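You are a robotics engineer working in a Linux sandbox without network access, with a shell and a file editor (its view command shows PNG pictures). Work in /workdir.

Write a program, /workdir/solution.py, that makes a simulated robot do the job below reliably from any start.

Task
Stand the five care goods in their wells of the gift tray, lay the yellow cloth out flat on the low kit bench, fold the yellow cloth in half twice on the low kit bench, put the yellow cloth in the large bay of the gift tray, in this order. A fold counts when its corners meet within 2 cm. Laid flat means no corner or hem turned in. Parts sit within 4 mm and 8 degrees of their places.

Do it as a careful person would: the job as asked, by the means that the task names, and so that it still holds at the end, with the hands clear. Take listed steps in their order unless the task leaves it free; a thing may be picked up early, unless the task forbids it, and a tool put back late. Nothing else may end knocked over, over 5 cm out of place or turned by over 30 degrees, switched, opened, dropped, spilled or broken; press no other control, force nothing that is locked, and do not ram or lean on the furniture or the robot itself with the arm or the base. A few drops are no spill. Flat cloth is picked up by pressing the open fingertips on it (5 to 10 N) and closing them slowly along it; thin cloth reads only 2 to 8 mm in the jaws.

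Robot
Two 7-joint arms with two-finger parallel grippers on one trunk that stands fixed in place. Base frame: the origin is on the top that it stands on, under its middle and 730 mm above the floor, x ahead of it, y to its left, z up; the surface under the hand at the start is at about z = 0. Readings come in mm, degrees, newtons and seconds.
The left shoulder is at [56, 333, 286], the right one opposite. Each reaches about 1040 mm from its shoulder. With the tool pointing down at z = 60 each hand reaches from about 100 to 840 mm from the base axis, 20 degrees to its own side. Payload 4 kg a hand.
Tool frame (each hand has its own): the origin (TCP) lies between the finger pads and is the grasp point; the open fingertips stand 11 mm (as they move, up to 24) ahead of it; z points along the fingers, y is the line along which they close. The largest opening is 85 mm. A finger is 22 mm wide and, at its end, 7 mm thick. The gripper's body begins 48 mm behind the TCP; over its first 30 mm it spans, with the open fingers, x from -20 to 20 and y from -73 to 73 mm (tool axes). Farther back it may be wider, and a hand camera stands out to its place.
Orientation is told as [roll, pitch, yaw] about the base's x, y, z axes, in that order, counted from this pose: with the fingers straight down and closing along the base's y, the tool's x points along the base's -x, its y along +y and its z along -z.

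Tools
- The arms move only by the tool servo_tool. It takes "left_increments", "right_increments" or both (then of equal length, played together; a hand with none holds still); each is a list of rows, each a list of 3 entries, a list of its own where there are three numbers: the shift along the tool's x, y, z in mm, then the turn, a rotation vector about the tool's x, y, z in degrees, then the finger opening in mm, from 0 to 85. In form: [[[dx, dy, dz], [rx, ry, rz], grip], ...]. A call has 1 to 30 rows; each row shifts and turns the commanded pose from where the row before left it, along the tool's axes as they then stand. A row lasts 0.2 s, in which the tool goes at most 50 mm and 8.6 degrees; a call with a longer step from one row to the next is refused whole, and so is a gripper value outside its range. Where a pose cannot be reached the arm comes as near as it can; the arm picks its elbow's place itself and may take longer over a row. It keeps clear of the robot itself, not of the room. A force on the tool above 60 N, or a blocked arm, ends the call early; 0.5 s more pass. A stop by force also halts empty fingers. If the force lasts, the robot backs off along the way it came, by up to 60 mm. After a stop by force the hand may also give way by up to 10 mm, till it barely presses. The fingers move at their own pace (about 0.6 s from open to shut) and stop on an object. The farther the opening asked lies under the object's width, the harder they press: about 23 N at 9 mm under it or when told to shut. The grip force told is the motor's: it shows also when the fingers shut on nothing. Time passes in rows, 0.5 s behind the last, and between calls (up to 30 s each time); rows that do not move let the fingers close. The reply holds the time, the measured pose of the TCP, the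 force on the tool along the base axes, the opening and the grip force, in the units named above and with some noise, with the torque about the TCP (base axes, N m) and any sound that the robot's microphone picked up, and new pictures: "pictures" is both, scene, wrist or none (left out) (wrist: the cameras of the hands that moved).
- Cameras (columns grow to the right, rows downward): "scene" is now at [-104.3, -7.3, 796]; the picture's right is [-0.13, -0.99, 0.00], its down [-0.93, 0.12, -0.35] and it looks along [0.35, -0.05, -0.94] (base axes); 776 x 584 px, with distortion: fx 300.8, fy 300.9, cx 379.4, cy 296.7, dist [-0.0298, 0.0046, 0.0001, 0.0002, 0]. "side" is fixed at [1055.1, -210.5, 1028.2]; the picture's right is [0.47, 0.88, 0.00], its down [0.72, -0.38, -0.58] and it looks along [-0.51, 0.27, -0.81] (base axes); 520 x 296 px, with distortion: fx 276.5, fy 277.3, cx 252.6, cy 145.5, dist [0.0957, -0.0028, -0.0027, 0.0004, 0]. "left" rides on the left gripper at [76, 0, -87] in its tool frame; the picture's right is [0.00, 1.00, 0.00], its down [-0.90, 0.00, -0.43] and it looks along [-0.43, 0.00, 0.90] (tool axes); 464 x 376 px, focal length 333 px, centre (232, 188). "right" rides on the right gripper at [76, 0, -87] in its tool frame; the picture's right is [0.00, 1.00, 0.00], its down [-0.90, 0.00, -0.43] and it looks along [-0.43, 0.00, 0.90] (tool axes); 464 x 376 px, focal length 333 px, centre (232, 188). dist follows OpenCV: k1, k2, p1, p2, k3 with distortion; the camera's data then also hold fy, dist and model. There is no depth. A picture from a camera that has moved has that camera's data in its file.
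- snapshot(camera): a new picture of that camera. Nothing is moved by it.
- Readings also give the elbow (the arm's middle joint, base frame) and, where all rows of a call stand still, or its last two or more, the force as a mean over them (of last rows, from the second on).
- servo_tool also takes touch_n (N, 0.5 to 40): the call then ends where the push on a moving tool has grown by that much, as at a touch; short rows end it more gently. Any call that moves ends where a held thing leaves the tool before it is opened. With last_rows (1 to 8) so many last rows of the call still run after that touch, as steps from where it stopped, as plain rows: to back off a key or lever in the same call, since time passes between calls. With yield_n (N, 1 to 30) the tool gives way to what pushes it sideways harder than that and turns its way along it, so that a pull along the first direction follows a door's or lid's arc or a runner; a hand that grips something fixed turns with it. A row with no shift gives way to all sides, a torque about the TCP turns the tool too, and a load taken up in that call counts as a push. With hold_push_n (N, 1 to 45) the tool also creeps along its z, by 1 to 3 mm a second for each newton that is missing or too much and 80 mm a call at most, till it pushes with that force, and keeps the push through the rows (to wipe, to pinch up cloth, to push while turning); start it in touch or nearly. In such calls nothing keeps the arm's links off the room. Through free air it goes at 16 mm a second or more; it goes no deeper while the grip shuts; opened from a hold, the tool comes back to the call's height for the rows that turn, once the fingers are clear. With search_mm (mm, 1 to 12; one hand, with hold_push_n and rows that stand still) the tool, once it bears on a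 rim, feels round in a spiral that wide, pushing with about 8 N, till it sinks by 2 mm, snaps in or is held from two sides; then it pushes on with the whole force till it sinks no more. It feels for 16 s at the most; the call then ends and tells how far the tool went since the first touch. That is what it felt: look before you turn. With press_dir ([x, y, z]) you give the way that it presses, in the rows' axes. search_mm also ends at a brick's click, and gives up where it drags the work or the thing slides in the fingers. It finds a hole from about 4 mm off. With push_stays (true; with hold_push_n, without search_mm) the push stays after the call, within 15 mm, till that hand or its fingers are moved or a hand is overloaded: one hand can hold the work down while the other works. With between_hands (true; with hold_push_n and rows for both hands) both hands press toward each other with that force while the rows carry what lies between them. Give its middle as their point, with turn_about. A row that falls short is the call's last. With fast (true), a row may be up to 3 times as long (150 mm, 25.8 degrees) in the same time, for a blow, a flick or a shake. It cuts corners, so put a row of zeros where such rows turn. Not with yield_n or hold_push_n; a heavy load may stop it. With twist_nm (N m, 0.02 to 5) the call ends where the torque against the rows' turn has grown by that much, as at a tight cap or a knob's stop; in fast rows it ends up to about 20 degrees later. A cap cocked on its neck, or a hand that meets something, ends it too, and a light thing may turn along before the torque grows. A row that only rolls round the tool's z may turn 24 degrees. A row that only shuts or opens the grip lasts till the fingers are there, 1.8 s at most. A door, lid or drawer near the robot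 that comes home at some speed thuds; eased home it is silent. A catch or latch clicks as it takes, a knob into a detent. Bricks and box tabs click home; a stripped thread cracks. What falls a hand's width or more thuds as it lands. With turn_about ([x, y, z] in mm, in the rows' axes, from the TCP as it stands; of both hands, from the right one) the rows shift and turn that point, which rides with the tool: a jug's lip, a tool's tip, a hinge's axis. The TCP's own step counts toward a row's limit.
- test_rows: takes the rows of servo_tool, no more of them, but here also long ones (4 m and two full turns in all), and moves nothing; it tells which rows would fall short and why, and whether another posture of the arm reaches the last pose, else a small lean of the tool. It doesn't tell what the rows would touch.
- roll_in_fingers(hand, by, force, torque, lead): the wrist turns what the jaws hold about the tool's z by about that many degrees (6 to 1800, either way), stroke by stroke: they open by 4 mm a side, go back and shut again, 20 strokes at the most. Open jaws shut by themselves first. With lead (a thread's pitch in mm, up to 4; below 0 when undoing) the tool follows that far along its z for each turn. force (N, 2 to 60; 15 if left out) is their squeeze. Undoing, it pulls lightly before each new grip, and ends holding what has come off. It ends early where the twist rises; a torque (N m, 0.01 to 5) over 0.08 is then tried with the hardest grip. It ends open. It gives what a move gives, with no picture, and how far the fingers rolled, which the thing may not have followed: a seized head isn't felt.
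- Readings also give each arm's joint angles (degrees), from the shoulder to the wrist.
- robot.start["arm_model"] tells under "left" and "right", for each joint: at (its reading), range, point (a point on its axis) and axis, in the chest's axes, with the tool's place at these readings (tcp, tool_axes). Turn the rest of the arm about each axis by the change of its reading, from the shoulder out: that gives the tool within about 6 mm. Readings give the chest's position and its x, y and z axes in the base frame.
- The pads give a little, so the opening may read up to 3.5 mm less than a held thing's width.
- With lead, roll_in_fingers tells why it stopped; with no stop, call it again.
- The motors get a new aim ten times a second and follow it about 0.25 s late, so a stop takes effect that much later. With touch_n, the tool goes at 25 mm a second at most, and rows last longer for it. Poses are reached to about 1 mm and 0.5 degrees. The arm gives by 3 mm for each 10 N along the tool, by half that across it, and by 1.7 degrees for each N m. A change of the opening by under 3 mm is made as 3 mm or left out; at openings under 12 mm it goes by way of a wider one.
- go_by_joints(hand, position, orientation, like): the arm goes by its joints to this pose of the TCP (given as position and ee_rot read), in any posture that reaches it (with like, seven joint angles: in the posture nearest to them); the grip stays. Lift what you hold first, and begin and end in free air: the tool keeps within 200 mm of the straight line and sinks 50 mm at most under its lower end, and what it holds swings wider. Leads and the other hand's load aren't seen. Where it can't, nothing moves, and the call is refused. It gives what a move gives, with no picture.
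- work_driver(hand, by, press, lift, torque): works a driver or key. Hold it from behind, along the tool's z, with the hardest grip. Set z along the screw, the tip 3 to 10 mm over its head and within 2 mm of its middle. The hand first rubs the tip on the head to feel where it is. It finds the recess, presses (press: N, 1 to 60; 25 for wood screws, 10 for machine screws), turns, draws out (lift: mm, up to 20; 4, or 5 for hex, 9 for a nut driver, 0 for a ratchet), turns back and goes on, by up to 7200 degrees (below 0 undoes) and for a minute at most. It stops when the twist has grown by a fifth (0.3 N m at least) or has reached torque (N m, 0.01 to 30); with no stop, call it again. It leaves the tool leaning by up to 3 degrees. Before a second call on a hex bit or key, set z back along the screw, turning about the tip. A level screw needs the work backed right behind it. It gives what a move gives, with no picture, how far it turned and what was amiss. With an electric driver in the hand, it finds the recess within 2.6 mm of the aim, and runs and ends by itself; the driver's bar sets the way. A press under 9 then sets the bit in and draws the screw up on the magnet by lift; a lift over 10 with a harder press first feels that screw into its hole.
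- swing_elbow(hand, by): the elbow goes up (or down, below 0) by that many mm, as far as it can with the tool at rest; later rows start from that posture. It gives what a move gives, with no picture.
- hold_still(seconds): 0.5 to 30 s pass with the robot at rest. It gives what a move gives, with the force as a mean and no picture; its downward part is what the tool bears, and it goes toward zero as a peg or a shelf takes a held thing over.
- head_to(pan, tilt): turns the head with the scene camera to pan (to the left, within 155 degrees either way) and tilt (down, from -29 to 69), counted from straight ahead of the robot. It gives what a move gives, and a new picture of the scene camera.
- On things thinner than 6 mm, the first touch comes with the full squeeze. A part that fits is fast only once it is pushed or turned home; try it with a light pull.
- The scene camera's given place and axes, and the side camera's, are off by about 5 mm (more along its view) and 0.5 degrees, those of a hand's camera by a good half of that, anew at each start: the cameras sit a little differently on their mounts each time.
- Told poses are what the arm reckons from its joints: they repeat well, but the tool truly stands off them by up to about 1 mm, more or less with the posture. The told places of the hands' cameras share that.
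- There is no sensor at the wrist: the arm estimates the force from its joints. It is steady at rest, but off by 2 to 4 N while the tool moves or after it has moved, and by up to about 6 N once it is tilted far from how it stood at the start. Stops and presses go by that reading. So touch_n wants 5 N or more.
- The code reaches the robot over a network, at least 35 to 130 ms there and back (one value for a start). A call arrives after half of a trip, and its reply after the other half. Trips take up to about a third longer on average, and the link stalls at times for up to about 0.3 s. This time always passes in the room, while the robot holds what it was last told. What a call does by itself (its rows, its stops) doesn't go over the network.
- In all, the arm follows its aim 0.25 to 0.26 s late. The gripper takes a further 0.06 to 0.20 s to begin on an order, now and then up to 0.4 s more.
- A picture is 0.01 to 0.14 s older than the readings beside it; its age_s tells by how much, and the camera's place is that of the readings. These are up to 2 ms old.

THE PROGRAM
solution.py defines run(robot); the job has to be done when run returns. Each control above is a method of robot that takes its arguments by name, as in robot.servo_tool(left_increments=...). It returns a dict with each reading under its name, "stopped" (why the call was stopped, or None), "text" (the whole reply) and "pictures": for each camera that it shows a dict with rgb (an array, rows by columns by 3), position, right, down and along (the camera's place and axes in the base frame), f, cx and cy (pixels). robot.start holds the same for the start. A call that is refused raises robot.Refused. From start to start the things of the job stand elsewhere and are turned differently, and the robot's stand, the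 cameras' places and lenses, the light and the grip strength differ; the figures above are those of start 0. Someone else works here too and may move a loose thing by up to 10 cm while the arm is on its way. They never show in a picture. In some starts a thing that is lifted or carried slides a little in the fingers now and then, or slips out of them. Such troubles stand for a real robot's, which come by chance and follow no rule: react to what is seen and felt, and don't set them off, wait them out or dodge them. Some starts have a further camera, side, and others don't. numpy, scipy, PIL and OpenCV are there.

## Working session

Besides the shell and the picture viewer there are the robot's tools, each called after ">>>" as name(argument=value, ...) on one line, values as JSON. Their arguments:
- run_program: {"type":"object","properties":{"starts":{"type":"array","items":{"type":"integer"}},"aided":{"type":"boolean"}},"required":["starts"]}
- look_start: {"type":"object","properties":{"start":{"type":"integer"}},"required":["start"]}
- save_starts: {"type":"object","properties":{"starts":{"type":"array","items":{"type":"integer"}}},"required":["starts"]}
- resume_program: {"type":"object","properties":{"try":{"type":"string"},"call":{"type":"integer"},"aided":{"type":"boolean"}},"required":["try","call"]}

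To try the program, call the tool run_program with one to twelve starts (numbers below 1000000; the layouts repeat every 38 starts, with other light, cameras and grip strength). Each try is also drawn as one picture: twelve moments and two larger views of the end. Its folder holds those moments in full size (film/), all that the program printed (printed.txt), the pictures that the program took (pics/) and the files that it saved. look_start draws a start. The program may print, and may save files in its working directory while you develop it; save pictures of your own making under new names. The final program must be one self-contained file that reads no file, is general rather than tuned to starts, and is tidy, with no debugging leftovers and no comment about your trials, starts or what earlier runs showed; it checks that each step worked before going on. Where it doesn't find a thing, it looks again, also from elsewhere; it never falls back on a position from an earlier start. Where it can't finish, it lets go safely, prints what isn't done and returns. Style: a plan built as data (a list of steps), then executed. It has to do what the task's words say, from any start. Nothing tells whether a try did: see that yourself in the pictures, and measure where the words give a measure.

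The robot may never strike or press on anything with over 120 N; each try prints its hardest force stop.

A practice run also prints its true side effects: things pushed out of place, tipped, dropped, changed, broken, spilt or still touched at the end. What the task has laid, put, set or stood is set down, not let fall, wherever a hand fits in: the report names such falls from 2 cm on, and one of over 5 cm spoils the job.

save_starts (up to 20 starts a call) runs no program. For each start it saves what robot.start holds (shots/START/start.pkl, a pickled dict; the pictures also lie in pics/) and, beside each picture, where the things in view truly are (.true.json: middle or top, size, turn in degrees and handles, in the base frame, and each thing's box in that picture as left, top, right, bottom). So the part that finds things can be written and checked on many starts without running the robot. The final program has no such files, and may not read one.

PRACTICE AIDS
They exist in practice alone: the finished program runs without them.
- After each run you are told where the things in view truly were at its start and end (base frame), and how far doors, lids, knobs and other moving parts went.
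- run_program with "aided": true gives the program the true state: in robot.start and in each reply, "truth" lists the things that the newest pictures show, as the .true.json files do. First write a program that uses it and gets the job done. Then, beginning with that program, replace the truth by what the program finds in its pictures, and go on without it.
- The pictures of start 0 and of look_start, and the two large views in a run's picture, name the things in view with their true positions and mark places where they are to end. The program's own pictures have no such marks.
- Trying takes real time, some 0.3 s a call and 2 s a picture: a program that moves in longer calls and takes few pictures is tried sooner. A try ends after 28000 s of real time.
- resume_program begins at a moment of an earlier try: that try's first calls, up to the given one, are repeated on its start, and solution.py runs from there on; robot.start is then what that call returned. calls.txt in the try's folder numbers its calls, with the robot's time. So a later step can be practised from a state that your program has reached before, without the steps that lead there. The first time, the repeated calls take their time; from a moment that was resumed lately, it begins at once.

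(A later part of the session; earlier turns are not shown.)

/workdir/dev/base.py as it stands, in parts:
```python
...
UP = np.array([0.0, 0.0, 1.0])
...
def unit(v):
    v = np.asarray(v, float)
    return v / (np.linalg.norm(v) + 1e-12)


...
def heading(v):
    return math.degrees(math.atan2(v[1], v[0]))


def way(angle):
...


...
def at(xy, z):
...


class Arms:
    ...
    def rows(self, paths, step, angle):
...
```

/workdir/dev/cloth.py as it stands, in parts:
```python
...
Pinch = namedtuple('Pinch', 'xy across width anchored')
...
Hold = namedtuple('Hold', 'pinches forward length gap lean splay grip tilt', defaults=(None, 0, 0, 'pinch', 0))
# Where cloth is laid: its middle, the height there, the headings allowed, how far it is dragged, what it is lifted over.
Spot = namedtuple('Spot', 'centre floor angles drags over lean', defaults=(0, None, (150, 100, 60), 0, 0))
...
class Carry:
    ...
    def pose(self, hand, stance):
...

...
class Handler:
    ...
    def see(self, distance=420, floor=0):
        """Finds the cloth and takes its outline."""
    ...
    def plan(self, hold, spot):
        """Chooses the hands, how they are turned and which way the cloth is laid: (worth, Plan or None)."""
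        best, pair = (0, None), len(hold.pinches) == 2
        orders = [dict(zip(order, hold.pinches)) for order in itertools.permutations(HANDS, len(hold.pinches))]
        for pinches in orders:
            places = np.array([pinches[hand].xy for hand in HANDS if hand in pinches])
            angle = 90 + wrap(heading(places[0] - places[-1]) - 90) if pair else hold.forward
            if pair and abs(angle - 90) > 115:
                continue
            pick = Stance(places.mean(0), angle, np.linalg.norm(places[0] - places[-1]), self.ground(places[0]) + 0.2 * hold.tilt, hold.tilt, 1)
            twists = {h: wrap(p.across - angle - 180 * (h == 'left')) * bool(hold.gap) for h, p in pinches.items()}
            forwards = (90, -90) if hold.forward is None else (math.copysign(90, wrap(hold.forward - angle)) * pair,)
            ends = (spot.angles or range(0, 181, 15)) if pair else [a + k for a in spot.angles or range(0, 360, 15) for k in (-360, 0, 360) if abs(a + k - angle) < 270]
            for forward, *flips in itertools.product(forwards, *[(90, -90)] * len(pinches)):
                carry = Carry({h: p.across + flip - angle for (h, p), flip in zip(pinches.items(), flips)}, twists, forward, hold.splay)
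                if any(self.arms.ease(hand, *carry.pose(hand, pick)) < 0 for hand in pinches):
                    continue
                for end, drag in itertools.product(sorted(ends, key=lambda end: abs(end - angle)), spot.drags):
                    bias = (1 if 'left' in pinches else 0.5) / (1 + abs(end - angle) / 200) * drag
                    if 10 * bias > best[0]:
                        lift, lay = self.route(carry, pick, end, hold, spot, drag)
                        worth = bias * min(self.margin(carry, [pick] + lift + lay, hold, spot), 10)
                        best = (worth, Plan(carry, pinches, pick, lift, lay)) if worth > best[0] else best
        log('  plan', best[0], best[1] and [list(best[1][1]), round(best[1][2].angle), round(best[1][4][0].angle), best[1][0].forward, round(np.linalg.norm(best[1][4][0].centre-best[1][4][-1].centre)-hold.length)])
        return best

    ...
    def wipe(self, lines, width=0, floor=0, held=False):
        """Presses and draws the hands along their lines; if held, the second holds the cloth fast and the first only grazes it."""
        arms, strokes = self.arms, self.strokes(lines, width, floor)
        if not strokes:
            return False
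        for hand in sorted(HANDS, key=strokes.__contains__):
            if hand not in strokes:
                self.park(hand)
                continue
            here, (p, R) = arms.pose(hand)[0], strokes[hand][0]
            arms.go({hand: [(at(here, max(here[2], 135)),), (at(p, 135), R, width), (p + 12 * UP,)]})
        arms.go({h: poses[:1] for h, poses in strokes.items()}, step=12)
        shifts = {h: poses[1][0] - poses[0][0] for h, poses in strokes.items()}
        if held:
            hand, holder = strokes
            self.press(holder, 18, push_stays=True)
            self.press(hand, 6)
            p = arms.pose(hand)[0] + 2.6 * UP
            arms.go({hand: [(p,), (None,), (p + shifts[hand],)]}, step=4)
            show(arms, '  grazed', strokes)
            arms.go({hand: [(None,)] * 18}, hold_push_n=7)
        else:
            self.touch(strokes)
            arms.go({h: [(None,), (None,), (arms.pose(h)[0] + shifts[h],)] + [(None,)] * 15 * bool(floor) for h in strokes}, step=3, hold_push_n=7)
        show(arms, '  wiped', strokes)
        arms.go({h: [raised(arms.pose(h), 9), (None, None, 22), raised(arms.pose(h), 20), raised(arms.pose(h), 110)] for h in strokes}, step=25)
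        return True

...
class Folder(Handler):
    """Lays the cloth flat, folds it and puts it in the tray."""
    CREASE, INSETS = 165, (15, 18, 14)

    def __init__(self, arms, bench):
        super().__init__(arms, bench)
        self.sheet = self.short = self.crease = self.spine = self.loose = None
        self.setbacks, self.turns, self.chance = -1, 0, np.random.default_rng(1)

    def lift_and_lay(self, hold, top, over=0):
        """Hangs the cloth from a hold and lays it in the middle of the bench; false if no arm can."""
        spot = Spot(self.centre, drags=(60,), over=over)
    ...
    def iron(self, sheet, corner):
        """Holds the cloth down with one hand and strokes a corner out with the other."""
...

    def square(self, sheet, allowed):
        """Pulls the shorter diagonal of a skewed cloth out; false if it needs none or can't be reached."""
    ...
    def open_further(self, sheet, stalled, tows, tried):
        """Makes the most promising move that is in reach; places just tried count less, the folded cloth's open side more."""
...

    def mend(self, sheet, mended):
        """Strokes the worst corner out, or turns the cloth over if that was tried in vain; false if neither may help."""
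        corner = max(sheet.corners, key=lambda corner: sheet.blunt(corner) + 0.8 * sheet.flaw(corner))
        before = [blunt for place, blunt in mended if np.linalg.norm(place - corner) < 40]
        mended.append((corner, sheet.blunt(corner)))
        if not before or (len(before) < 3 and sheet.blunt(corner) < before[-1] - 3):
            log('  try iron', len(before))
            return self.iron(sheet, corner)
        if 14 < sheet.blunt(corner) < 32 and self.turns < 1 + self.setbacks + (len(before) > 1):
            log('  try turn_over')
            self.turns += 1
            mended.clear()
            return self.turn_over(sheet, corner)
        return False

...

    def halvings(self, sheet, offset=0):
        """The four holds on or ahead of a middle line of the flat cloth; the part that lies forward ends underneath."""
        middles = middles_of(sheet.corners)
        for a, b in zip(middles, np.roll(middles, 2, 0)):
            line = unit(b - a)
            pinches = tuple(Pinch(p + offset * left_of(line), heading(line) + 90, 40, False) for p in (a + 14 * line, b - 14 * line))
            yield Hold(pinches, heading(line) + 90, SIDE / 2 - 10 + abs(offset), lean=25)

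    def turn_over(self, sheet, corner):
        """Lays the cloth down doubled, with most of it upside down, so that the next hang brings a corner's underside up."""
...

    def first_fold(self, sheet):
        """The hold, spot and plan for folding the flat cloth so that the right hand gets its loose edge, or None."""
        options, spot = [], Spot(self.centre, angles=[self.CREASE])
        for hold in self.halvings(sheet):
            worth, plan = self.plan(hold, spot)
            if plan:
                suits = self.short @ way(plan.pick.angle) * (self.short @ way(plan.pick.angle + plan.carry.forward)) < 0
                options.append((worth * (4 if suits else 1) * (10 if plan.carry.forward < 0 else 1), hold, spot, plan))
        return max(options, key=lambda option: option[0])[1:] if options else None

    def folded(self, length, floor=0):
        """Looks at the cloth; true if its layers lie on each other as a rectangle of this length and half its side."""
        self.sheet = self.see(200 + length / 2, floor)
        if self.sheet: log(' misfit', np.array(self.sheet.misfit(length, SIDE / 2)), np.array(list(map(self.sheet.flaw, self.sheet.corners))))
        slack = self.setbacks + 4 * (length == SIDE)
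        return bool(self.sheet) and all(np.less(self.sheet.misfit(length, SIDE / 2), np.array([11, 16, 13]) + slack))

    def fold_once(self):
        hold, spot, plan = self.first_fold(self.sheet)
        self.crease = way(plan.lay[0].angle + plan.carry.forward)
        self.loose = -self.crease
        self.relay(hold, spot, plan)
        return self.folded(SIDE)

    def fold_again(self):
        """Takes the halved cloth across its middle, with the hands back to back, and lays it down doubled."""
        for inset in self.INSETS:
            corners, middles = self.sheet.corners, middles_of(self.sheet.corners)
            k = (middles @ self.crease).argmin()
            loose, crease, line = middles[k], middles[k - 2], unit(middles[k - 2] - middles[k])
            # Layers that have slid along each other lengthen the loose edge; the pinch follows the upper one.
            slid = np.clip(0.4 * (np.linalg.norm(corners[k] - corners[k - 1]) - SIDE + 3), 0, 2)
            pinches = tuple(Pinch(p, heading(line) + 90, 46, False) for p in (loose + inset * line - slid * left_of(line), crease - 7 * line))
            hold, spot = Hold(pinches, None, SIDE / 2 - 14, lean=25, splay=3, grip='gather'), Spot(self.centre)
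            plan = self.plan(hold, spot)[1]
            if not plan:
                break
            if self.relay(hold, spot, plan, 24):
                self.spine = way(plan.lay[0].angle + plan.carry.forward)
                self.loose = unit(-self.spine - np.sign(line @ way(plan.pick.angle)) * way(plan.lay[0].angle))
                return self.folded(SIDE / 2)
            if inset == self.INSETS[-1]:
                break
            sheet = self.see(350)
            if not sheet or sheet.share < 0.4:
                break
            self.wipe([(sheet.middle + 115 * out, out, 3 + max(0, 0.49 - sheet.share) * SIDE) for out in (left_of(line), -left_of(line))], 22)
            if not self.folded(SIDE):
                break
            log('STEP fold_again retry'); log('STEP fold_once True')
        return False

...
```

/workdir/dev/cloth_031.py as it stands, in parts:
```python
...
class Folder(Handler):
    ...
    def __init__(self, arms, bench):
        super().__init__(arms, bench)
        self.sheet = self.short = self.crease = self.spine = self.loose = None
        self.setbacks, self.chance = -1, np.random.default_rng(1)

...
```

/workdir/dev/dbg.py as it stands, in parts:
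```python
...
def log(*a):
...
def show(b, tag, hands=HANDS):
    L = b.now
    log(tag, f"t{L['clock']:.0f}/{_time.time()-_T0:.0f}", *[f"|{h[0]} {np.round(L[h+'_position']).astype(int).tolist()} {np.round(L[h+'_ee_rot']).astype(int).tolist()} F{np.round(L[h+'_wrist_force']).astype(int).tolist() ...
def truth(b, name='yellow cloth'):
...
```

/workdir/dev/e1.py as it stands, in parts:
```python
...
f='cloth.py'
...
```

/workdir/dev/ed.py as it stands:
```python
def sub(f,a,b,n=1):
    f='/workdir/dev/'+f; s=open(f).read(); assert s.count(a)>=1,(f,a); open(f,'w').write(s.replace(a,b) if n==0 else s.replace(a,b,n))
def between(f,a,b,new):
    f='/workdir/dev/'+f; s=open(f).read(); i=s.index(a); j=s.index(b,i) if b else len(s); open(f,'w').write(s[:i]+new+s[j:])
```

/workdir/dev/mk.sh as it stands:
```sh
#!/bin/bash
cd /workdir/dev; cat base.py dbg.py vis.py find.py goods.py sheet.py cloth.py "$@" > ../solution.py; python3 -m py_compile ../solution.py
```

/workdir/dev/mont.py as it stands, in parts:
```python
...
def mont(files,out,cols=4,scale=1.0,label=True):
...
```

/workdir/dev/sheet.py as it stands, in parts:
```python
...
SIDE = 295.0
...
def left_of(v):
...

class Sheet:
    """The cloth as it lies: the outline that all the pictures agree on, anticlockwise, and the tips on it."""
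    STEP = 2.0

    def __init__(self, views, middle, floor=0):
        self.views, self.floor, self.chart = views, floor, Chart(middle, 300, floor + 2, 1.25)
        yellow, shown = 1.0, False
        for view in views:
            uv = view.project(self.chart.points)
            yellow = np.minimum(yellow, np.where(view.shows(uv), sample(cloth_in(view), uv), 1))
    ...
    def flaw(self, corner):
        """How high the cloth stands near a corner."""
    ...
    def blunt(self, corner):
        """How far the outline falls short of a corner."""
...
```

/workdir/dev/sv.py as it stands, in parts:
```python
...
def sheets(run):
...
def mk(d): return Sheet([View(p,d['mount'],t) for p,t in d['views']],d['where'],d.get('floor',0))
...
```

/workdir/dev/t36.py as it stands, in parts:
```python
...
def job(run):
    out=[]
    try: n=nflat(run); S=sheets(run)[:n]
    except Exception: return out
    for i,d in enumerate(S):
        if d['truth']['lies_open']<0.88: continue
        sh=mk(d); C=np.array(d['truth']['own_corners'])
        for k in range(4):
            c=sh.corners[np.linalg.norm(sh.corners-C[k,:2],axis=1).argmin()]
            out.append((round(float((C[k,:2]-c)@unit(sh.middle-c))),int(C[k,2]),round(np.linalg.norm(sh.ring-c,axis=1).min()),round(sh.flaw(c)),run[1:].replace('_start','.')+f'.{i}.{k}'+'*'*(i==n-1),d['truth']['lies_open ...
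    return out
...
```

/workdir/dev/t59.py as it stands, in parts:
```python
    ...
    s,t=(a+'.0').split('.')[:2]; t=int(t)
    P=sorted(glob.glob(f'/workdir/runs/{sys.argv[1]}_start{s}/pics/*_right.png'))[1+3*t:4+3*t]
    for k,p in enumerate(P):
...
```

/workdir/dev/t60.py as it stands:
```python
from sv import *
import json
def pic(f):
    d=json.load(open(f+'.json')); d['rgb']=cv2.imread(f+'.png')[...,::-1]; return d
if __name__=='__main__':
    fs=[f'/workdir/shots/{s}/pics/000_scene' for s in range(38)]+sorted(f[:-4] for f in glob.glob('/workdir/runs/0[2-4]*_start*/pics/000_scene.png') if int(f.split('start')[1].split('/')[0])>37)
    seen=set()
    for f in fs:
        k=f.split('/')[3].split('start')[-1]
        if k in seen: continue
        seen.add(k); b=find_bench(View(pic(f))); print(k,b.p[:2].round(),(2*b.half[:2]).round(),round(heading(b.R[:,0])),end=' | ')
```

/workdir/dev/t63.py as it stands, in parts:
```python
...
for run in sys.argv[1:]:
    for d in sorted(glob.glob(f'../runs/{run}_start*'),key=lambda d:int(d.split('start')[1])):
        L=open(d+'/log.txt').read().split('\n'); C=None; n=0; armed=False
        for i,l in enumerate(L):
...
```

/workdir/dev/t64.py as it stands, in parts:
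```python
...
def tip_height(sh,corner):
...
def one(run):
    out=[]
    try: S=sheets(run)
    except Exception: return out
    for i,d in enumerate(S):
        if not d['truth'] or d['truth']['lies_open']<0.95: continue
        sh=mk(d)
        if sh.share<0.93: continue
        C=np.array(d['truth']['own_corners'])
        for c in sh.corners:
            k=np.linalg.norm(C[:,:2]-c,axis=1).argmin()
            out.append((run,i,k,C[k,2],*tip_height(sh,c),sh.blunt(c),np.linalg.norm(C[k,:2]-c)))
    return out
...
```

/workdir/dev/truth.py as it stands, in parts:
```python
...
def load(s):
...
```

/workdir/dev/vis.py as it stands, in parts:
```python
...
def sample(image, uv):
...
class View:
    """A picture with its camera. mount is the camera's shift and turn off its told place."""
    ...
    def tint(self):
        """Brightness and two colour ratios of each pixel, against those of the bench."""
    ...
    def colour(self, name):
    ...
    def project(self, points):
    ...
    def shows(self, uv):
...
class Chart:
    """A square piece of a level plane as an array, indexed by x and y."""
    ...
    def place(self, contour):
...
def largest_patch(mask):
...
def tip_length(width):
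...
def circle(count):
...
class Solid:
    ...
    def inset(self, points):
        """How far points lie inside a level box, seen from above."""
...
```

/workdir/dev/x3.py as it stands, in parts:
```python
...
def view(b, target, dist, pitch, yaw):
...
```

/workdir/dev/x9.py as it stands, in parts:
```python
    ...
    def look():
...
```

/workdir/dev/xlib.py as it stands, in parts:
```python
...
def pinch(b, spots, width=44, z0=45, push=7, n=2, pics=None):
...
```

```bash
cd /workdir/dev; export OMP_NUM_THREADS=1; python3 - <<'EOF'
import pickle,numpy as np
R=pickle.load(open('mis.pkl','rb'))
for k in 'ABP':
    print(k,'good flaw',sorted(r[5] for r in R if r[0]==k and r[1]<=19)[-28:],'\n  bad',sorted((r[5],r[1]) for r in R if r[0]==k and r[1]>19))
s=open('t64.py').read()
s=s.replace("<0.95: continue","<0.88: continue").replace("sh.share<0.93","sh.share<0.885").replace("np.linalg.norm(C[k,:2]-c)))","np.linalg.norm(C[k,:2]-c),sh.flaw(c)))")
open('t64.py','w').write(s)
EOF
python3 t64.py 029 030 031 037 039 040; python3 - <<'EOF'
import pickle,numpy as np
R=pickle.load(open('tips.pkl','rb'))
for r in sorted(R,key=lambda r:r[3]):
    if r[7]>13: print(r[0][:3]+'_'+r[0][9:],r[1],'c',r[2],'z',int(r[3]),'est',np.round(r[5]),'n',r[6],'blunt',round(r[7]),'off',round(r[8]),'flaw',round(r[9]))
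EOF
```

```text
A good flaw [11, 11, 11, 11, 11, 11, 11, 11, 11, 12, 12, 12, 12, 12, 12, 12, 12, 12, 12, 13, 13, 13, 13, 13, 13, 14, 23, 26] 
  bad [(7, 20), (7, 23), (8, 20), (8, 21), (8, 22), (8, 25), (8, 33), (8, 34), (8, 34), (9, 20), (9, 20), (9, 23), (9, 25), (9, 30), (9, 34), (9, 34), (12, 23), (15, 33), (15, 45), (16, 25), (17, 41), (18, 37), (18, 43), (24, 38), (25, 48)]
B good flaw [13, 13, 13, 13, 13, 13, 13, 13, 13, 13, 13, 13, 14, 14, 14, 15, 15, 15, 15, 16, 17, 17, 17, 17, 18, 18, 19, 21] 
  bad [(11, 22), (11, 24), (12, 20), (12, 22), (12, 25), (12, 25), (13, 23), (13, 27), (14, 24), (14, 26), (14, 42), (15, 23), (15, 38), (16, 23), (17, 26), (17, 28), (18, 20), (19, 20), (20, 22), (20, 28), (20, 30), (21, 23), (24, 49), (29, 57), (30, 78)]
P good flaw [9, 9, 9, 9, 9, 9, 10, 10, 10, 10, 10, 10, 10, 10, 10, 10, 10, 10, 11, 12, 13, 13, 14, 16, 16, 18, 20, 45] 
  bad [(9, 22), (10, 22), (10, 27), (11, 23), (11, 25), (13, 24), (14, 22), (16, 54), (17, 22), (18, 23), (19, 26), (19, 57), (19, 60), (20, 54), (21, 78)]
0 2 886 2d [-8.2 -3.8 -2.2 -0.1  7. ] 1d [-10.   -5.9  -3.4  -0.3   6.5] n [ 14 101 135 636]
3 5 160 2d [-6.  -1.2  0.4  2.6  5.7] 1d [-7.2 -2.5 -0.2  2.7  5.7] n [11 36 21 92]
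6 9 71 2d [-1.4  0.8  3.4  5.1  6.4] 1d [-4.7  0.4  3.   4.6  6.2] n [ 0  8 13 50]
10 14 28 2d [-2.5 -1.1  7.   9.4 10.7] 1d [ 0.9  1.2  6.8  9.2 11. ] n [ 1  6  6 15]
15 40 28 2d [ 4.3  9.9 11.8 15.9 20.6] 1d [ 6.8  9.6 13.  17.3 20.7] n [ 0  3  9 16]
029_16 17 c 2 z -14 est -32.0 n 3 blunt 18 off 6 flaw 4
029_16 15 c 2 z -10 est -35.0 n 3 blunt 14 off 8 flaw 4
029_16 16 c 2 z -10 est -35.0 n 3 blunt 14 off 5 flaw 4
029_15 26 c 1 z 1 est -3.0 n 2 blunt 15 off 13 flaw 12
029_28 2 c 0 z 1 est -0.0 n 2 blunt 15 off 21 flaw 17
029_28 14 c 1 z 1 est 9.0 n 3 blunt 24 off 51 flaw 20
029_28 15 c 1 z 1 est 5.0 n 2 blunt 21 off 51 flaw 12
029_28 16 c 1 z 1 est -0.0 n 3 blunt 21 off 50 flaw 11
029_28 17 c 1 z 1 est 13.0 n 2 blunt 22 off 51 flaw 10
029_28 18 c 1 z 1 est 5.0 n 3 blunt 22 off 50 flaw 10
029_28 19 c 1 z 1 est 16.0 n 2 blunt 14 off 41 flaw 14
029_28 20 c 1 z 1 est 4.0 n 3 blunt 15 off 41 flaw 13
029_28 21 c 1 z 1 est 4.0 n 3 blunt 17 off 45 flaw 14
029_28 22 c 1 z 1 est 20.0 n 2 blunt 16 off 44 flaw 13
029_28 23 c 1 z 1 est 8.0 n 3 blunt 18 off 44 flaw 14
029_28 24 c 1 z 1 est 7.0 n 3 blunt 17 off 44 flaw 14
029_28 27 c 1 z 1 est 18.0 n 2 blunt 17 off 39 flaw 16
029_28 28 c 1 z 1 est 7.0 n 3 blunt 19 off 39 flaw 17
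029_29 9 c 1 z 1 est 2.0 n 2 blunt 27 off 54 flaw 7
029_29 10 c 1 z 1 est nan n 1 blunt 28 off 53 flaw 1
029_29 11 c 1 z 1 est -1.0 n 2 blunt 26 off 55 flaw 4
029_29 12 c 1 z 1 est nan n 1 blunt 28 off 54 flaw 4
029_29 13 c 1 z 1 est 2.0 n 3 blunt 26 off 55 flaw 5
029_29 14 c 1 z 1 est -5.0 n 2 blunt 25 off 54 flaw 3
029_29 15 c 1 z 1 est 2.0 n 3 blunt 27 off 55 flaw 5
029_29 16 c 1 z 1 est 2.0 n 2 blunt 27 off 55 flaw 6
029_29 17 c 1 z 1 est -7.0 n 2 blunt 28 off 56 flaw 4
029_29 18 c 1 z 1 est -1.0 n 3 blunt 28 off 55 flaw 4
029_29 19 c 1 z 1 est nan n 1 blunt 28 off 55 flaw 4
029_29 20 c 1 z 1 est 1.0 n 3 blunt 28 off 56 flaw 5
029_29 21 c 1 z 1 est -3.0 n 2 blunt 27 off 56 flaw 5
029_29 22 c 1 z 1 est -2.0 n 3 blunt 28 off 56 flaw 4
029_29 23 c 1 z 1 est -3.0 n 2 blunt 27 off 56 flaw 4
029_29 24 c 1 z 1 est 1.0 n 3 blunt 28 off 56 flaw 5
029_29 25 c 1 z 1 est -3.0 n 3 blunt 26 off 54 flaw 4
029_29 26 c 1 z 1 est nan n 1 blunt 27 off 56 flaw 3
029_29 27 c 1 z 1 est -1.0 n 2 blunt 27 off 55 flaw 4
031_1 5 c 1 z 1 est -4.0 n 3 blunt 20 off 35 flaw 4
031_1 6 c 1 z 1 est -3.0 n 3 blunt 19 off 35 flaw 4
031_1 7 c 0 z 1 est -5.0 n 3 blunt 13 off 11 flaw 5
031_1 7 c 1 z 1 est -6.0 n 3 blunt 24 off 39 flaw 13
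031_1 8 c 1 z 1 est -4.0 n 3 blunt 21 off 36 flaw 5
031_1 9 c 1 z 1 est -0.0 n 3 blunt 20 off 35 flaw 5
031_1 10 c 0 z 1 est -4.0 n 3 blunt 15 off 13 flaw 6
031_1 10 c 1 z 1 est -4.0 n 3 blunt 22 off 37 flaw 10
031_1 11 c 1 z 1 est -3.0 n 3 blunt 20 off 35 flaw 4
031_1 12 c 1 z 1 est -4.0 n 3 blunt 21 off 35 flaw 2
031_20 16 c 1 z 1 est nan n 1 blunt 23 off 53 flaw 12
031_4 15 c 1 z 1 est -2.0 n 3 blunt 30 off 59 flaw 8
031_4 16 c 1 z 1 est 4.0 n 2 blunt 32 off 68 flaw 6
031_5 6 c 0 z 1 est -6.0 n 3 blunt 15 off 12 flaw 7
031_5 14 c 0 z 1 est nan n 0 blunt 28 off 5 flaw 2
031_9 4 c 1 z 1 est 8.0 n 3 blunt 21 off 31 flaw 12
031_9 6 c 1 z 1 est 4.0 n 3 blunt 20 off 22 flaw 13
031_9 7 c 2 z 1 est -1.0 n 3 blunt 16 off 16 flaw 6
031_9 7 c 1 z 1 est 0.0 n 3 blunt 28 off 29 flaw 21
031_9 8 c 1 z 1 est 2.0 n 3 blunt 25 off 24 flaw 8
031_9 9 c 1 z 1 est 3.0 n 3 blunt 23 off 23 flaw 7
031_9 10 c 1 z 1 est -3.0 n 2 blunt 17 off 19 flaw 5
031_9 11 c 1 z 1 est 2.0 n 3 blunt 23 off 21 flaw 8
031_9 12 c 2 z 1 est -2.0 n 3 blunt 14 off 14 flaw 6
031_9 12 c 1 z 1 est -0.0 n 3 blunt 29 off 29 flaw 19
031_9 13 c 0 z 1 est nan n 1 blunt 15 off 15 flaw 3
031_9 13 c 1 z 1 est 2.0 n 3 blunt 26 off 27 flaw 18
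031_9 14 c 1 z 1 est 5.0 n 3 blunt 22 off 20 flaw 7
037_24 2 c 3 z 1 est -15.0 n 3 blunt 14 off 34 flaw 10
037_9 2 c 3 z 1 est 3.0 n 3 blunt 23 off 38 flaw 10
037_9 12 c 1 z 1 est -4.0 n 3 blunt 29 off 42 flaw 12
037_9 12 c 2 z 1 est -4.0 n 3 blunt 13 off 9 flaw 9
040_111 1 c 0 z 1 est -0.0 n 2 blunt 14 off 12 flaw 1
040_85 10 c 3 z 1 est nan n 0 blunt 33 off 48 flaw 9
040_85 12 c 3 z 1 est 3.0 n 3 blunt 29 off 46 flaw 8
040_85 14 c 3 z 1 est 4.0 n 3 blunt 30 off 45 flaw 10
040_85 16 c 3 z 1 est 5.0 n 2 blunt 29 off 43 flaw 9
029_15 17 c 1 z 2 est -2.0 n 3 blunt 14 off 17 flaw 11
029_15 21 c 1 z 2 est -3.0 n 3 blunt 17 off 16 flaw 9
029_15 22 c 1 z 2 est -1.0 n 3 blunt 17 off 16 flaw 9
029_15 23 c 1 z 2 est -3.0 n 3 blunt 18 off 17 flaw 9
029_15 24 c 1 z 2 est -1.0 n 3 blunt 16 off 15 flaw 9
029_28 25 c 1 z 2 est 8.0 n 2 blunt 21 off 51 flaw 10
029_28 26 c 1 z 2 est 2.0 n 3 blunt 22 off 50 flaw 11
031_9 12 c 0 z 2 est -1.0 n 2 blunt 17 off 17 flaw 6
040_111 1 c 3 z 2 est 4.0 n 3 blunt 22 off 25 flaw 15
040_77 4 c 3 z 2 est -3.0 n 3 blunt 15 off 18 flaw 14
029_15 18 c 1 z 3 est -2.0 n 3 blunt 18 off 18 flaw 9
031_1 10 c 2 z 3 est nan n 1 blunt 15 off 14 flaw 1
031_5 3 c 3 z 3 est 10.0 n 3 blunt 26 off 35 flaw 22
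031_5 4 c 3 z 3 est -1.0 n 3 blunt 27 off 32 flaw 16
031_5 5 c 3 z 3 est -4.0 n 3 blunt 25 off 31 flaw 17
031_1 7 c 2 z 4 est nan n 1 blunt 14 off 13 flaw 2
031_5 6 c 3 z 4 est 6.0 n 3 blunt 28 off 29 flaw 14
031_5 7 c 3 z 4 est 6.0 n 3 blunt 27 off 28 flaw 15
039_36 3 c 0 z 4 est nan n 0 blunt 19 off 8 flaw 2
031_24 5 c 3 z 6 est -1.0 n 3 blunt 23 off 39 flaw 21
029_16 11 c 3 z 7 est 1.0 n 3 blunt 15 off 20 flaw 9
031_35 15 c 3 z 7 est nan n 1 blunt 16 off 16 flaw 4
031_35 16 c 3 z 7 est -5.0 n 3 blunt 14 off 14 flaw 4
029_16 16 c 3 z 8 est 4.0 n 3 blunt 14 off 18 flaw 8
029_16 17 c 3 z 8 est 3.0 n 3 blunt 14 off 18 flaw 8
031_35 17 c 3 z 8 est 5.0 n 3 blunt 17 off 16 flaw 7
031_35 14 c 3 z 9 est 2.0 n 3 blunt 17 off 16 flaw 8
031_5 13 c 3 z 9 est -0.0 n 3 blunt 19 off 28 flaw 15
031_5 14 c 3 z 10 est 1.0 n 3 blunt 18 off 25 flaw 12
031_5 15 c 3 z 10 est 1.0 n 3 blunt 16 off 24 flaw 11
037_1 13 c 3 z 10 est 1.0 n 3 blunt 13 off 18 flaw 3
031_5 9 c 3 z 11 est 6.0 n 3 blunt 24 off 28 flaw 17
040_91 3 c 3 z 12 est 10.0 n 2 blunt 16 off 19 flaw 18
031_9 2 c 3 z 16 est nan n 1 blunt 15 off 17 flaw 4
037_5 2 c 3 z 17 est 8.0 n 2 blunt 15 off 19 flaw 5
040_100 5 c 3 z 19 est 10.0 n 2 blunt 20 off 23 flaw 3
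031_5 10 c 3 z 20 est 14.0 n 3 blunt 19 off 26 flaw 12
031_5 11 c 3 z 20 est 14.0 n 3 blunt 20 off 24 flaw 12
031_5 12 c 3 z 21 est 14.0 n 2 blunt 18 off 22 flaw 11
031_20 16 c 2 z 25 est 23.0 n 2 blunt 13 off 15 flaw 11
030_2 7 c 3 z 27 est 19.0 n 3 blunt 20 off 24 flaw 7
```

```bash
cd /workdir/dev; export OMP_NUM_THREADS=1; cat > t66.py <<'EOF'
from t60 import *
CAM=np.array([[0,1,0],[-.9032,0,-.4293],[-.4293,0,.9032]])
def notch(view,p,R):
    xs,ys=np.arange(4,45,.5),np.arange(-24,25,1.)
    pts=at(p+tip_length(0)*R[:,2],2)+xs[:,None,None]*R[:,0]+ys[:,None]*R[:,1]
    y=sample(view.tint[...,2],view.project(pts))
    lo,hi=np.median(y[-12:]),np.median(y[:8,np.abs(ys)>14])
    m=y>(lo+hi)/2
    hem=xs[len(xs)-1-m[::-1].argmax(0)]*m.any(0)
    return min(np.median(hem[ys<-12]),np.median(hem[ys>12]))-hem[np.abs(ys)<=6].min(),hem,y,(lo,hi)
ims=[];rows=[]
for run in sys.argv[1:]:
  for d in sorted(glob.glob(f'../runs/{run}_start*')):
    L=open(d+'/log.txt').read(); W=re.findall(r'> shut .*\[([\d.]+), [\d.]+\]',L)
    P=sorted(glob.glob(d+'/pics/*_right.png'))[1:]
    if len(P)!=3*len(W): P=[f for f in P if 100<json.load(open(f[:-4]+'.json'))['position'][2]<126]
    if len(P)!=3*len(W): print('skip',d,len(P),len(W)); continue
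    for k,w in enumerate(W):
        q=pic(P[3*k+2][:-4]); R=np.array([q['right'],q['down'],q['along']]).T@CAM; p=np.array(q['position'])-R@[76,0,-87]
        v=View(q,None,(p,R,float(w))); n,hem,y,lh=notch(v,p,R)
        im=cv2.resize(q['rgb'][175:245,182:282,::-1],None,fx=2,fy=2); cv2.putText(im,f"{run[1:]}_{d.split('start')[1]}.{k} w{w} n{n:.1f}",(2,14),0,.5,(0,0,255),1); rows.append((n,im))
mont([r[1] for r in sorted(rows,key=lambda r:r[0])],'a.png',8)
EOF
python3 t66.py 038 039 040
```

```text
skip ../runs/038_start0 7 2
skip ../runs/038_start12 7 2
skip ../runs/038_start14 7 2
skip ../runs/038_start17 4 1
skip ../runs/038_start22 4 1
skip ../runs/038_start27 7 2
skip ../runs/038_start30 7 2
skip ../runs/038_start36 7 2
skip ../runs/038_start8 4 1
skip ../runs/039_start0 4 1
skip ../runs/039_start12 4 1
skip ../runs/039_start14 4 1
skip ../runs/039_start17 4 1
skip ../runs/039_start27 4 1
skip ../runs/039_start36 4 1
skip ../runs/039_start37 4 1
skip ../runs/039_start7 4 1
skip ../runs/039_start8 4 1
```

View /workdir/dev/a.png

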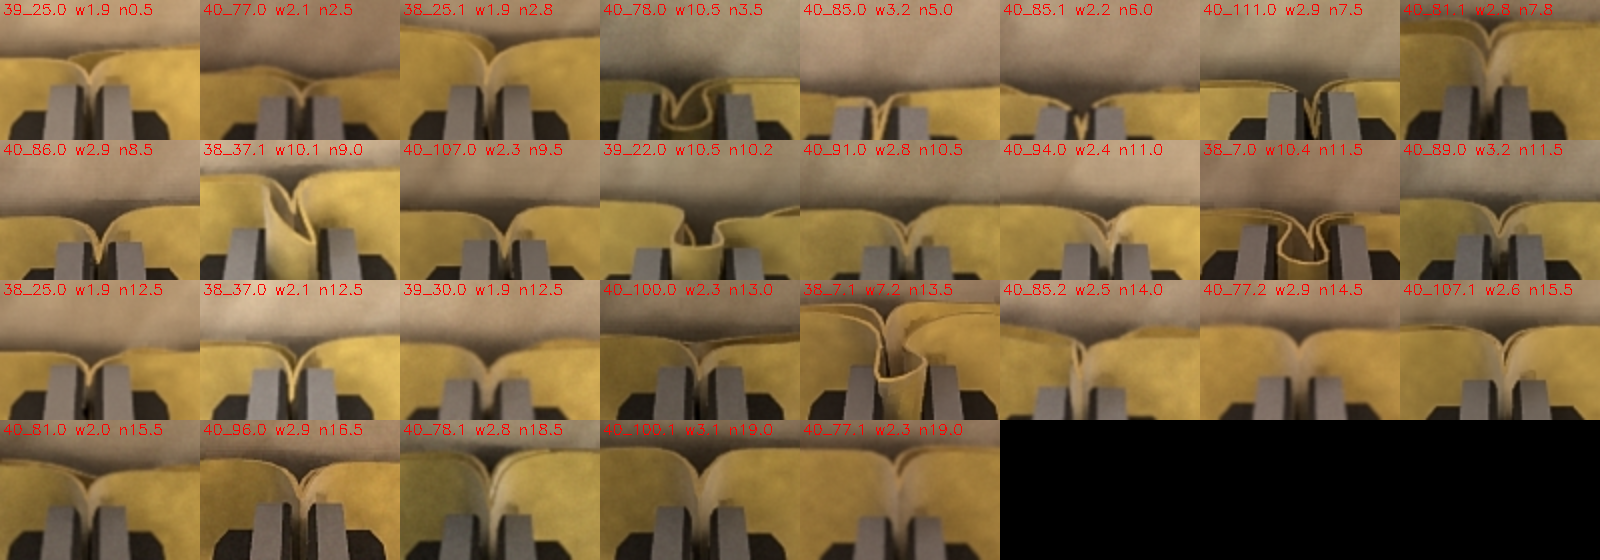

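```bash
cd /workdir/dev; export OMP_NUM_THREADS=1; cat > e3.py <<'EOF'
from ed import *
f='cloth.py'
sub('sheet.py','''class Sheet:
''','''def tip_height(views, corner, outward):
    """How high the very tip of a corner stands, from its parallax; None unless two of the views show it."""
    chart, tips, slopes = Chart(corner, 40, 0, 0.5), [], []
    for view in views:
        patch = largest_patch(sample(view.colour('cloth'), view.project(chart.points)) > 0.5)
        ring = chart.place(patch) if patch is not None else np.zeros((1, 2))
        far = (ring - corner) @ outward
        tip = ring[far > far.max() - 1.5].mean(0)
        if -32 < far.max() < 30 and view.shows(view.project(np.array([at(tip + 3 * d, 0) for d in circle(8)]))).all():
            tips.append(tip @ outward)
            slopes.append((tip - view.eye[:2]) @ outward / view.eye[2])
    return np.polyfit(slopes, tips, 1)[0] + 1 if len(tips) > 1 and np.ptp(slopes) > 0.2 else None


class Sheet:
''')
between(f,'    def mend(self, sheet, mended):','    def halvings(','''    def curl(self, sheet, corner):
        """How high a corner's tip stands, with a closer look where the pictures don't tell."""
        out = unit(corner - sheet.middle)
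        height = tip_height(sheet.views, corner, out)
        if height is None:
            height = tip_height(sheet.views + self.bench.look(at(corner, 0), 300, 22, (-115, 0, 115)), corner, out)
        log('  curl', corner, height)
        return height or 0

    def mend(self, sheet, history):
        """Strokes out a corner that is turned up, or turns the cloth over for one that stays tucked under."""
        corner = max(sheet.corners, key=lambda corner: sheet.blunt(corner) + 0.8 * sheet.flaw(corner))
        if sheet.blunt(corner) > 14 and self.curl(sheet, corner) < 10:
            history.append('tucked')
            if 'tucked' not in history[-4:-1] or sheet.blunt(corner) > 36:
                return False
            log('  try turn_over')
            history.clear()
            return self.turn_over(sheet, corner)
        history.append('stroked')
        log('  try iron', history)
        return history[-3:] != ['stroked'] * 3 and self.iron(sheet, corner)

    def lay_flat(self):
        self.setbacks += 1
        best, stalled, stretches, tried, history = 0, 0, 0, [], []
        self.short = None
        for count in range(12):
            sheet = self.sheet = self.see()
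            if not sheet:
                return False
            best, stalled = (sheet.share, 0) if sheet.share > best + 0.02 else (max(sheet.share, best - 0.03), stalled + 1)
            flaw, misfit = max(map(sheet.flaw, sheet.corners)), sheet.misfit(SIDE - 8, SIDE - 8)
            log(' misfit', np.array(misfit), np.array(list(map(sheet.flaw, sheet.corners))), stalled)
            spread = sheet.share > 0.885
            if spread and misfit[0] < 16 + stalled and max(misfit[1:]) < 14 and flaw < 15 + 2 * stalled:
                if self.square(sheet, 9 + 6 * stretches):
                    stretches += 1
                    continue
                spread = self.first_fold(sheet, self.short) and self.bench.top.inset(np.pad(sheet.corners, ((0, 0), (0, 1)))).min() > 0
                if spread and flaw < 11 + 1.5 * stalled and misfit[1] < 8 + min(stalled + history.count('stroked'), 4):
                    return True
            if not (spread and self.mend(sheet, history)):
                self.open_further(sheet, stalled, count < 2 and not self.setbacks, tried)
                history.append('hung')
                stretches = 0
        return False

''')
between(f,'    def first_fold(self, sheet):','    def folded(','''    def first_fold(self, sheet, under):
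        """The hold, spot and plan for the first fold, or None; the corner toward `under` is to end inside the packet."""
        options, spot = [], Spot(self.centre, angles=(75, 105))
        for hold in self.halvings(sheet):
            worth, plan = self.plan(hold, spot)
            if plan:
                fit = under @ way(hold.forward - 45)
                options.append((min(worth, 500) + worth / 100 + 1000 * abs(fit) + 300 * fit, hold, spot, plan))
        return max(options, key=lambda option: option[0])[1:] if options else None

''')
sub(f,'''        hold, spot, plan = self.first_fold(self.sheet)
''','''        """Folds so that a corner that curls up is hidden; the ends of the short diagonal are the ones that curl."""
        sheet = self.sheet
        ways = [unit(corner - sheet.middle) for corner in sheet.corners]
        curls = [self.curl(sheet, corner) + 4 * abs(out @ self.short) for corner, out in zip(sheet.corners, ways)]
        hold, spot, plan = self.first_fold(sheet, ways[np.argmax(curls)])
        log('  under', np.array(curls), round(ways[np.argmax(curls)] @ way(hold.forward - 45), 1))
''')
sub(f,"ends = (spot.angles or range(0, 181, 15)) if pair else [a + k for a in spot.angles or range(0, 360, 15) for k in (-360, 0, 360) if abs(a + k - angle) < 270]\n            for forward",
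      "for forward")
sub(f,"""                for end, drag in itertools.product(sorted(ends,""","""                ends = [a - forward + k for a in spot.angles or range(0, 360, 15) for k in (-360, 0, 360)]
                ends = [end for end in ends if (abs(end - 90) <= 90 if pair else abs(end - angle) < 270)]
                for end, drag in itertools.product(sorted(ends,""")
sub(f,"    CREASE, INSETS = 165, (15, 18, 14)\n","    # How far inside the loose edge and how wide the tries at the second fold pinch.\n    GATHERS = ((17.5, 46), (17.5, 44), (15.5, 44))\n")
sub(f,"for inset in self.INSETS:","for inset, width in self.GATHERS:")
sub(f,"if inset == self.INSETS[-1]:","if (inset, width) == self.GATHERS[-1]:")
sub(f,"pinches = tuple(Pinch(p, heading(line) + 90, 46, False) for p in (loose + inset * line - slid * left_of(line), crease - 7 * line))",
      "across = heading(line) + 90\n            pinches = Pinch(loose + inset * line - slid * way(across), across, width, False), Pinch(crease - 7 * line, across, 46, False)")
sub(f,"p = arms.pose(hand)[0] + 2.6 * UP","p = arms.pose(hand)[0] + 4 * UP")
sub(f,"self.setbacks, self.turns, self.chance = -1, 0, np.random.default_rng(1)","self.setbacks, self.chance = -1, np.random.default_rng(1)")
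sub(f,"the headings allowed,","the headings it may be drawn along,")
EOF
python3 e3.py; ./mk.sh main.py; cat > t67.py <<'EOF'
from mock import *
def one(run):
    out=[]
    try: S=sheets(run)
    except Exception: return out
    for i,d in enumerate(S):
        if not d['truth'] or d['truth']['lies_open']<0.88: continue
        sh=mk(d)
        if sh.share<0.885: continue
        C=np.array(d['truth']['own_corners'])
        for c in sh.corners:
            k=np.linalg.norm(C[:,:2]-c,axis=1).argmin(); h=tip_height(sh.views,c,unit(c-sh.middle))
            out.append((k,C[k,2],np.nan if h is None else h,sh.blunt(c)))
    return out
if __name__=='__main__':
    from multiprocessing import Pool
    runs=[r.split('/')[-1] for n in sys.argv[1:] for r in sorted(glob.glob(f'/workdir/runs/{n}_start*'))]
    A=np.array([x for r in Pool(2).map(one,runs) for x in r])
    for b in (0,1):
      for lo,hi in ((0,2),(3,5),(6,9),(10,14),(15,40)):
        k=(A[:,1]>=lo)&(A[:,1]<=hi)&((A[:,3]>14)==b); print(b,lo,hi,k.sum(),np.isnan(A[k,2]).sum(),np.nanpercentile(A[k,2],[0,2,10,50,90,98,100]).round(1) if k.any() else '')
EOF
python3 t67.py 031 037 039 040 2>&1 | grep -v Warn
```

```text
0 0 2 436 64 [-61.4  -5.8  -2.9  -0.4   2.1   4.1  16.4]
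0 3 5 91 23 [-22.4  -2.    0.5   2.6   5.7   6.6  11. ]
0 6 9 40 1 [-3.3 -1.4  3.6  6.   7.9  9.2  9.7]
0 10 14 16 6 [ 3.9  4.   4.3 10.9 12.6 14.3 14.7]
0 15 40 19 2 [ 8.6  9.6 12.5 14.9 20.1 23.8 25.4]
1 0 2 35 5 [-3.1 -2.9 -1.5  2.3  7.2  9.4 10.8]
1 3 5 7 2 [-1.  -0.8  0.   8.6 11.6 13.1 13.5]
1 6 9 6 1 [-2.1 -1.8 -0.5  3.1  6.8  7.6  7.8]
1 10 14 4 0 [ 3.9  3.9  4.1  7.1 12.1 13.  13.2]
1 15 40 6 1 [10.8 11.  11.7 16.6 17.4 17.4 17.4]
```

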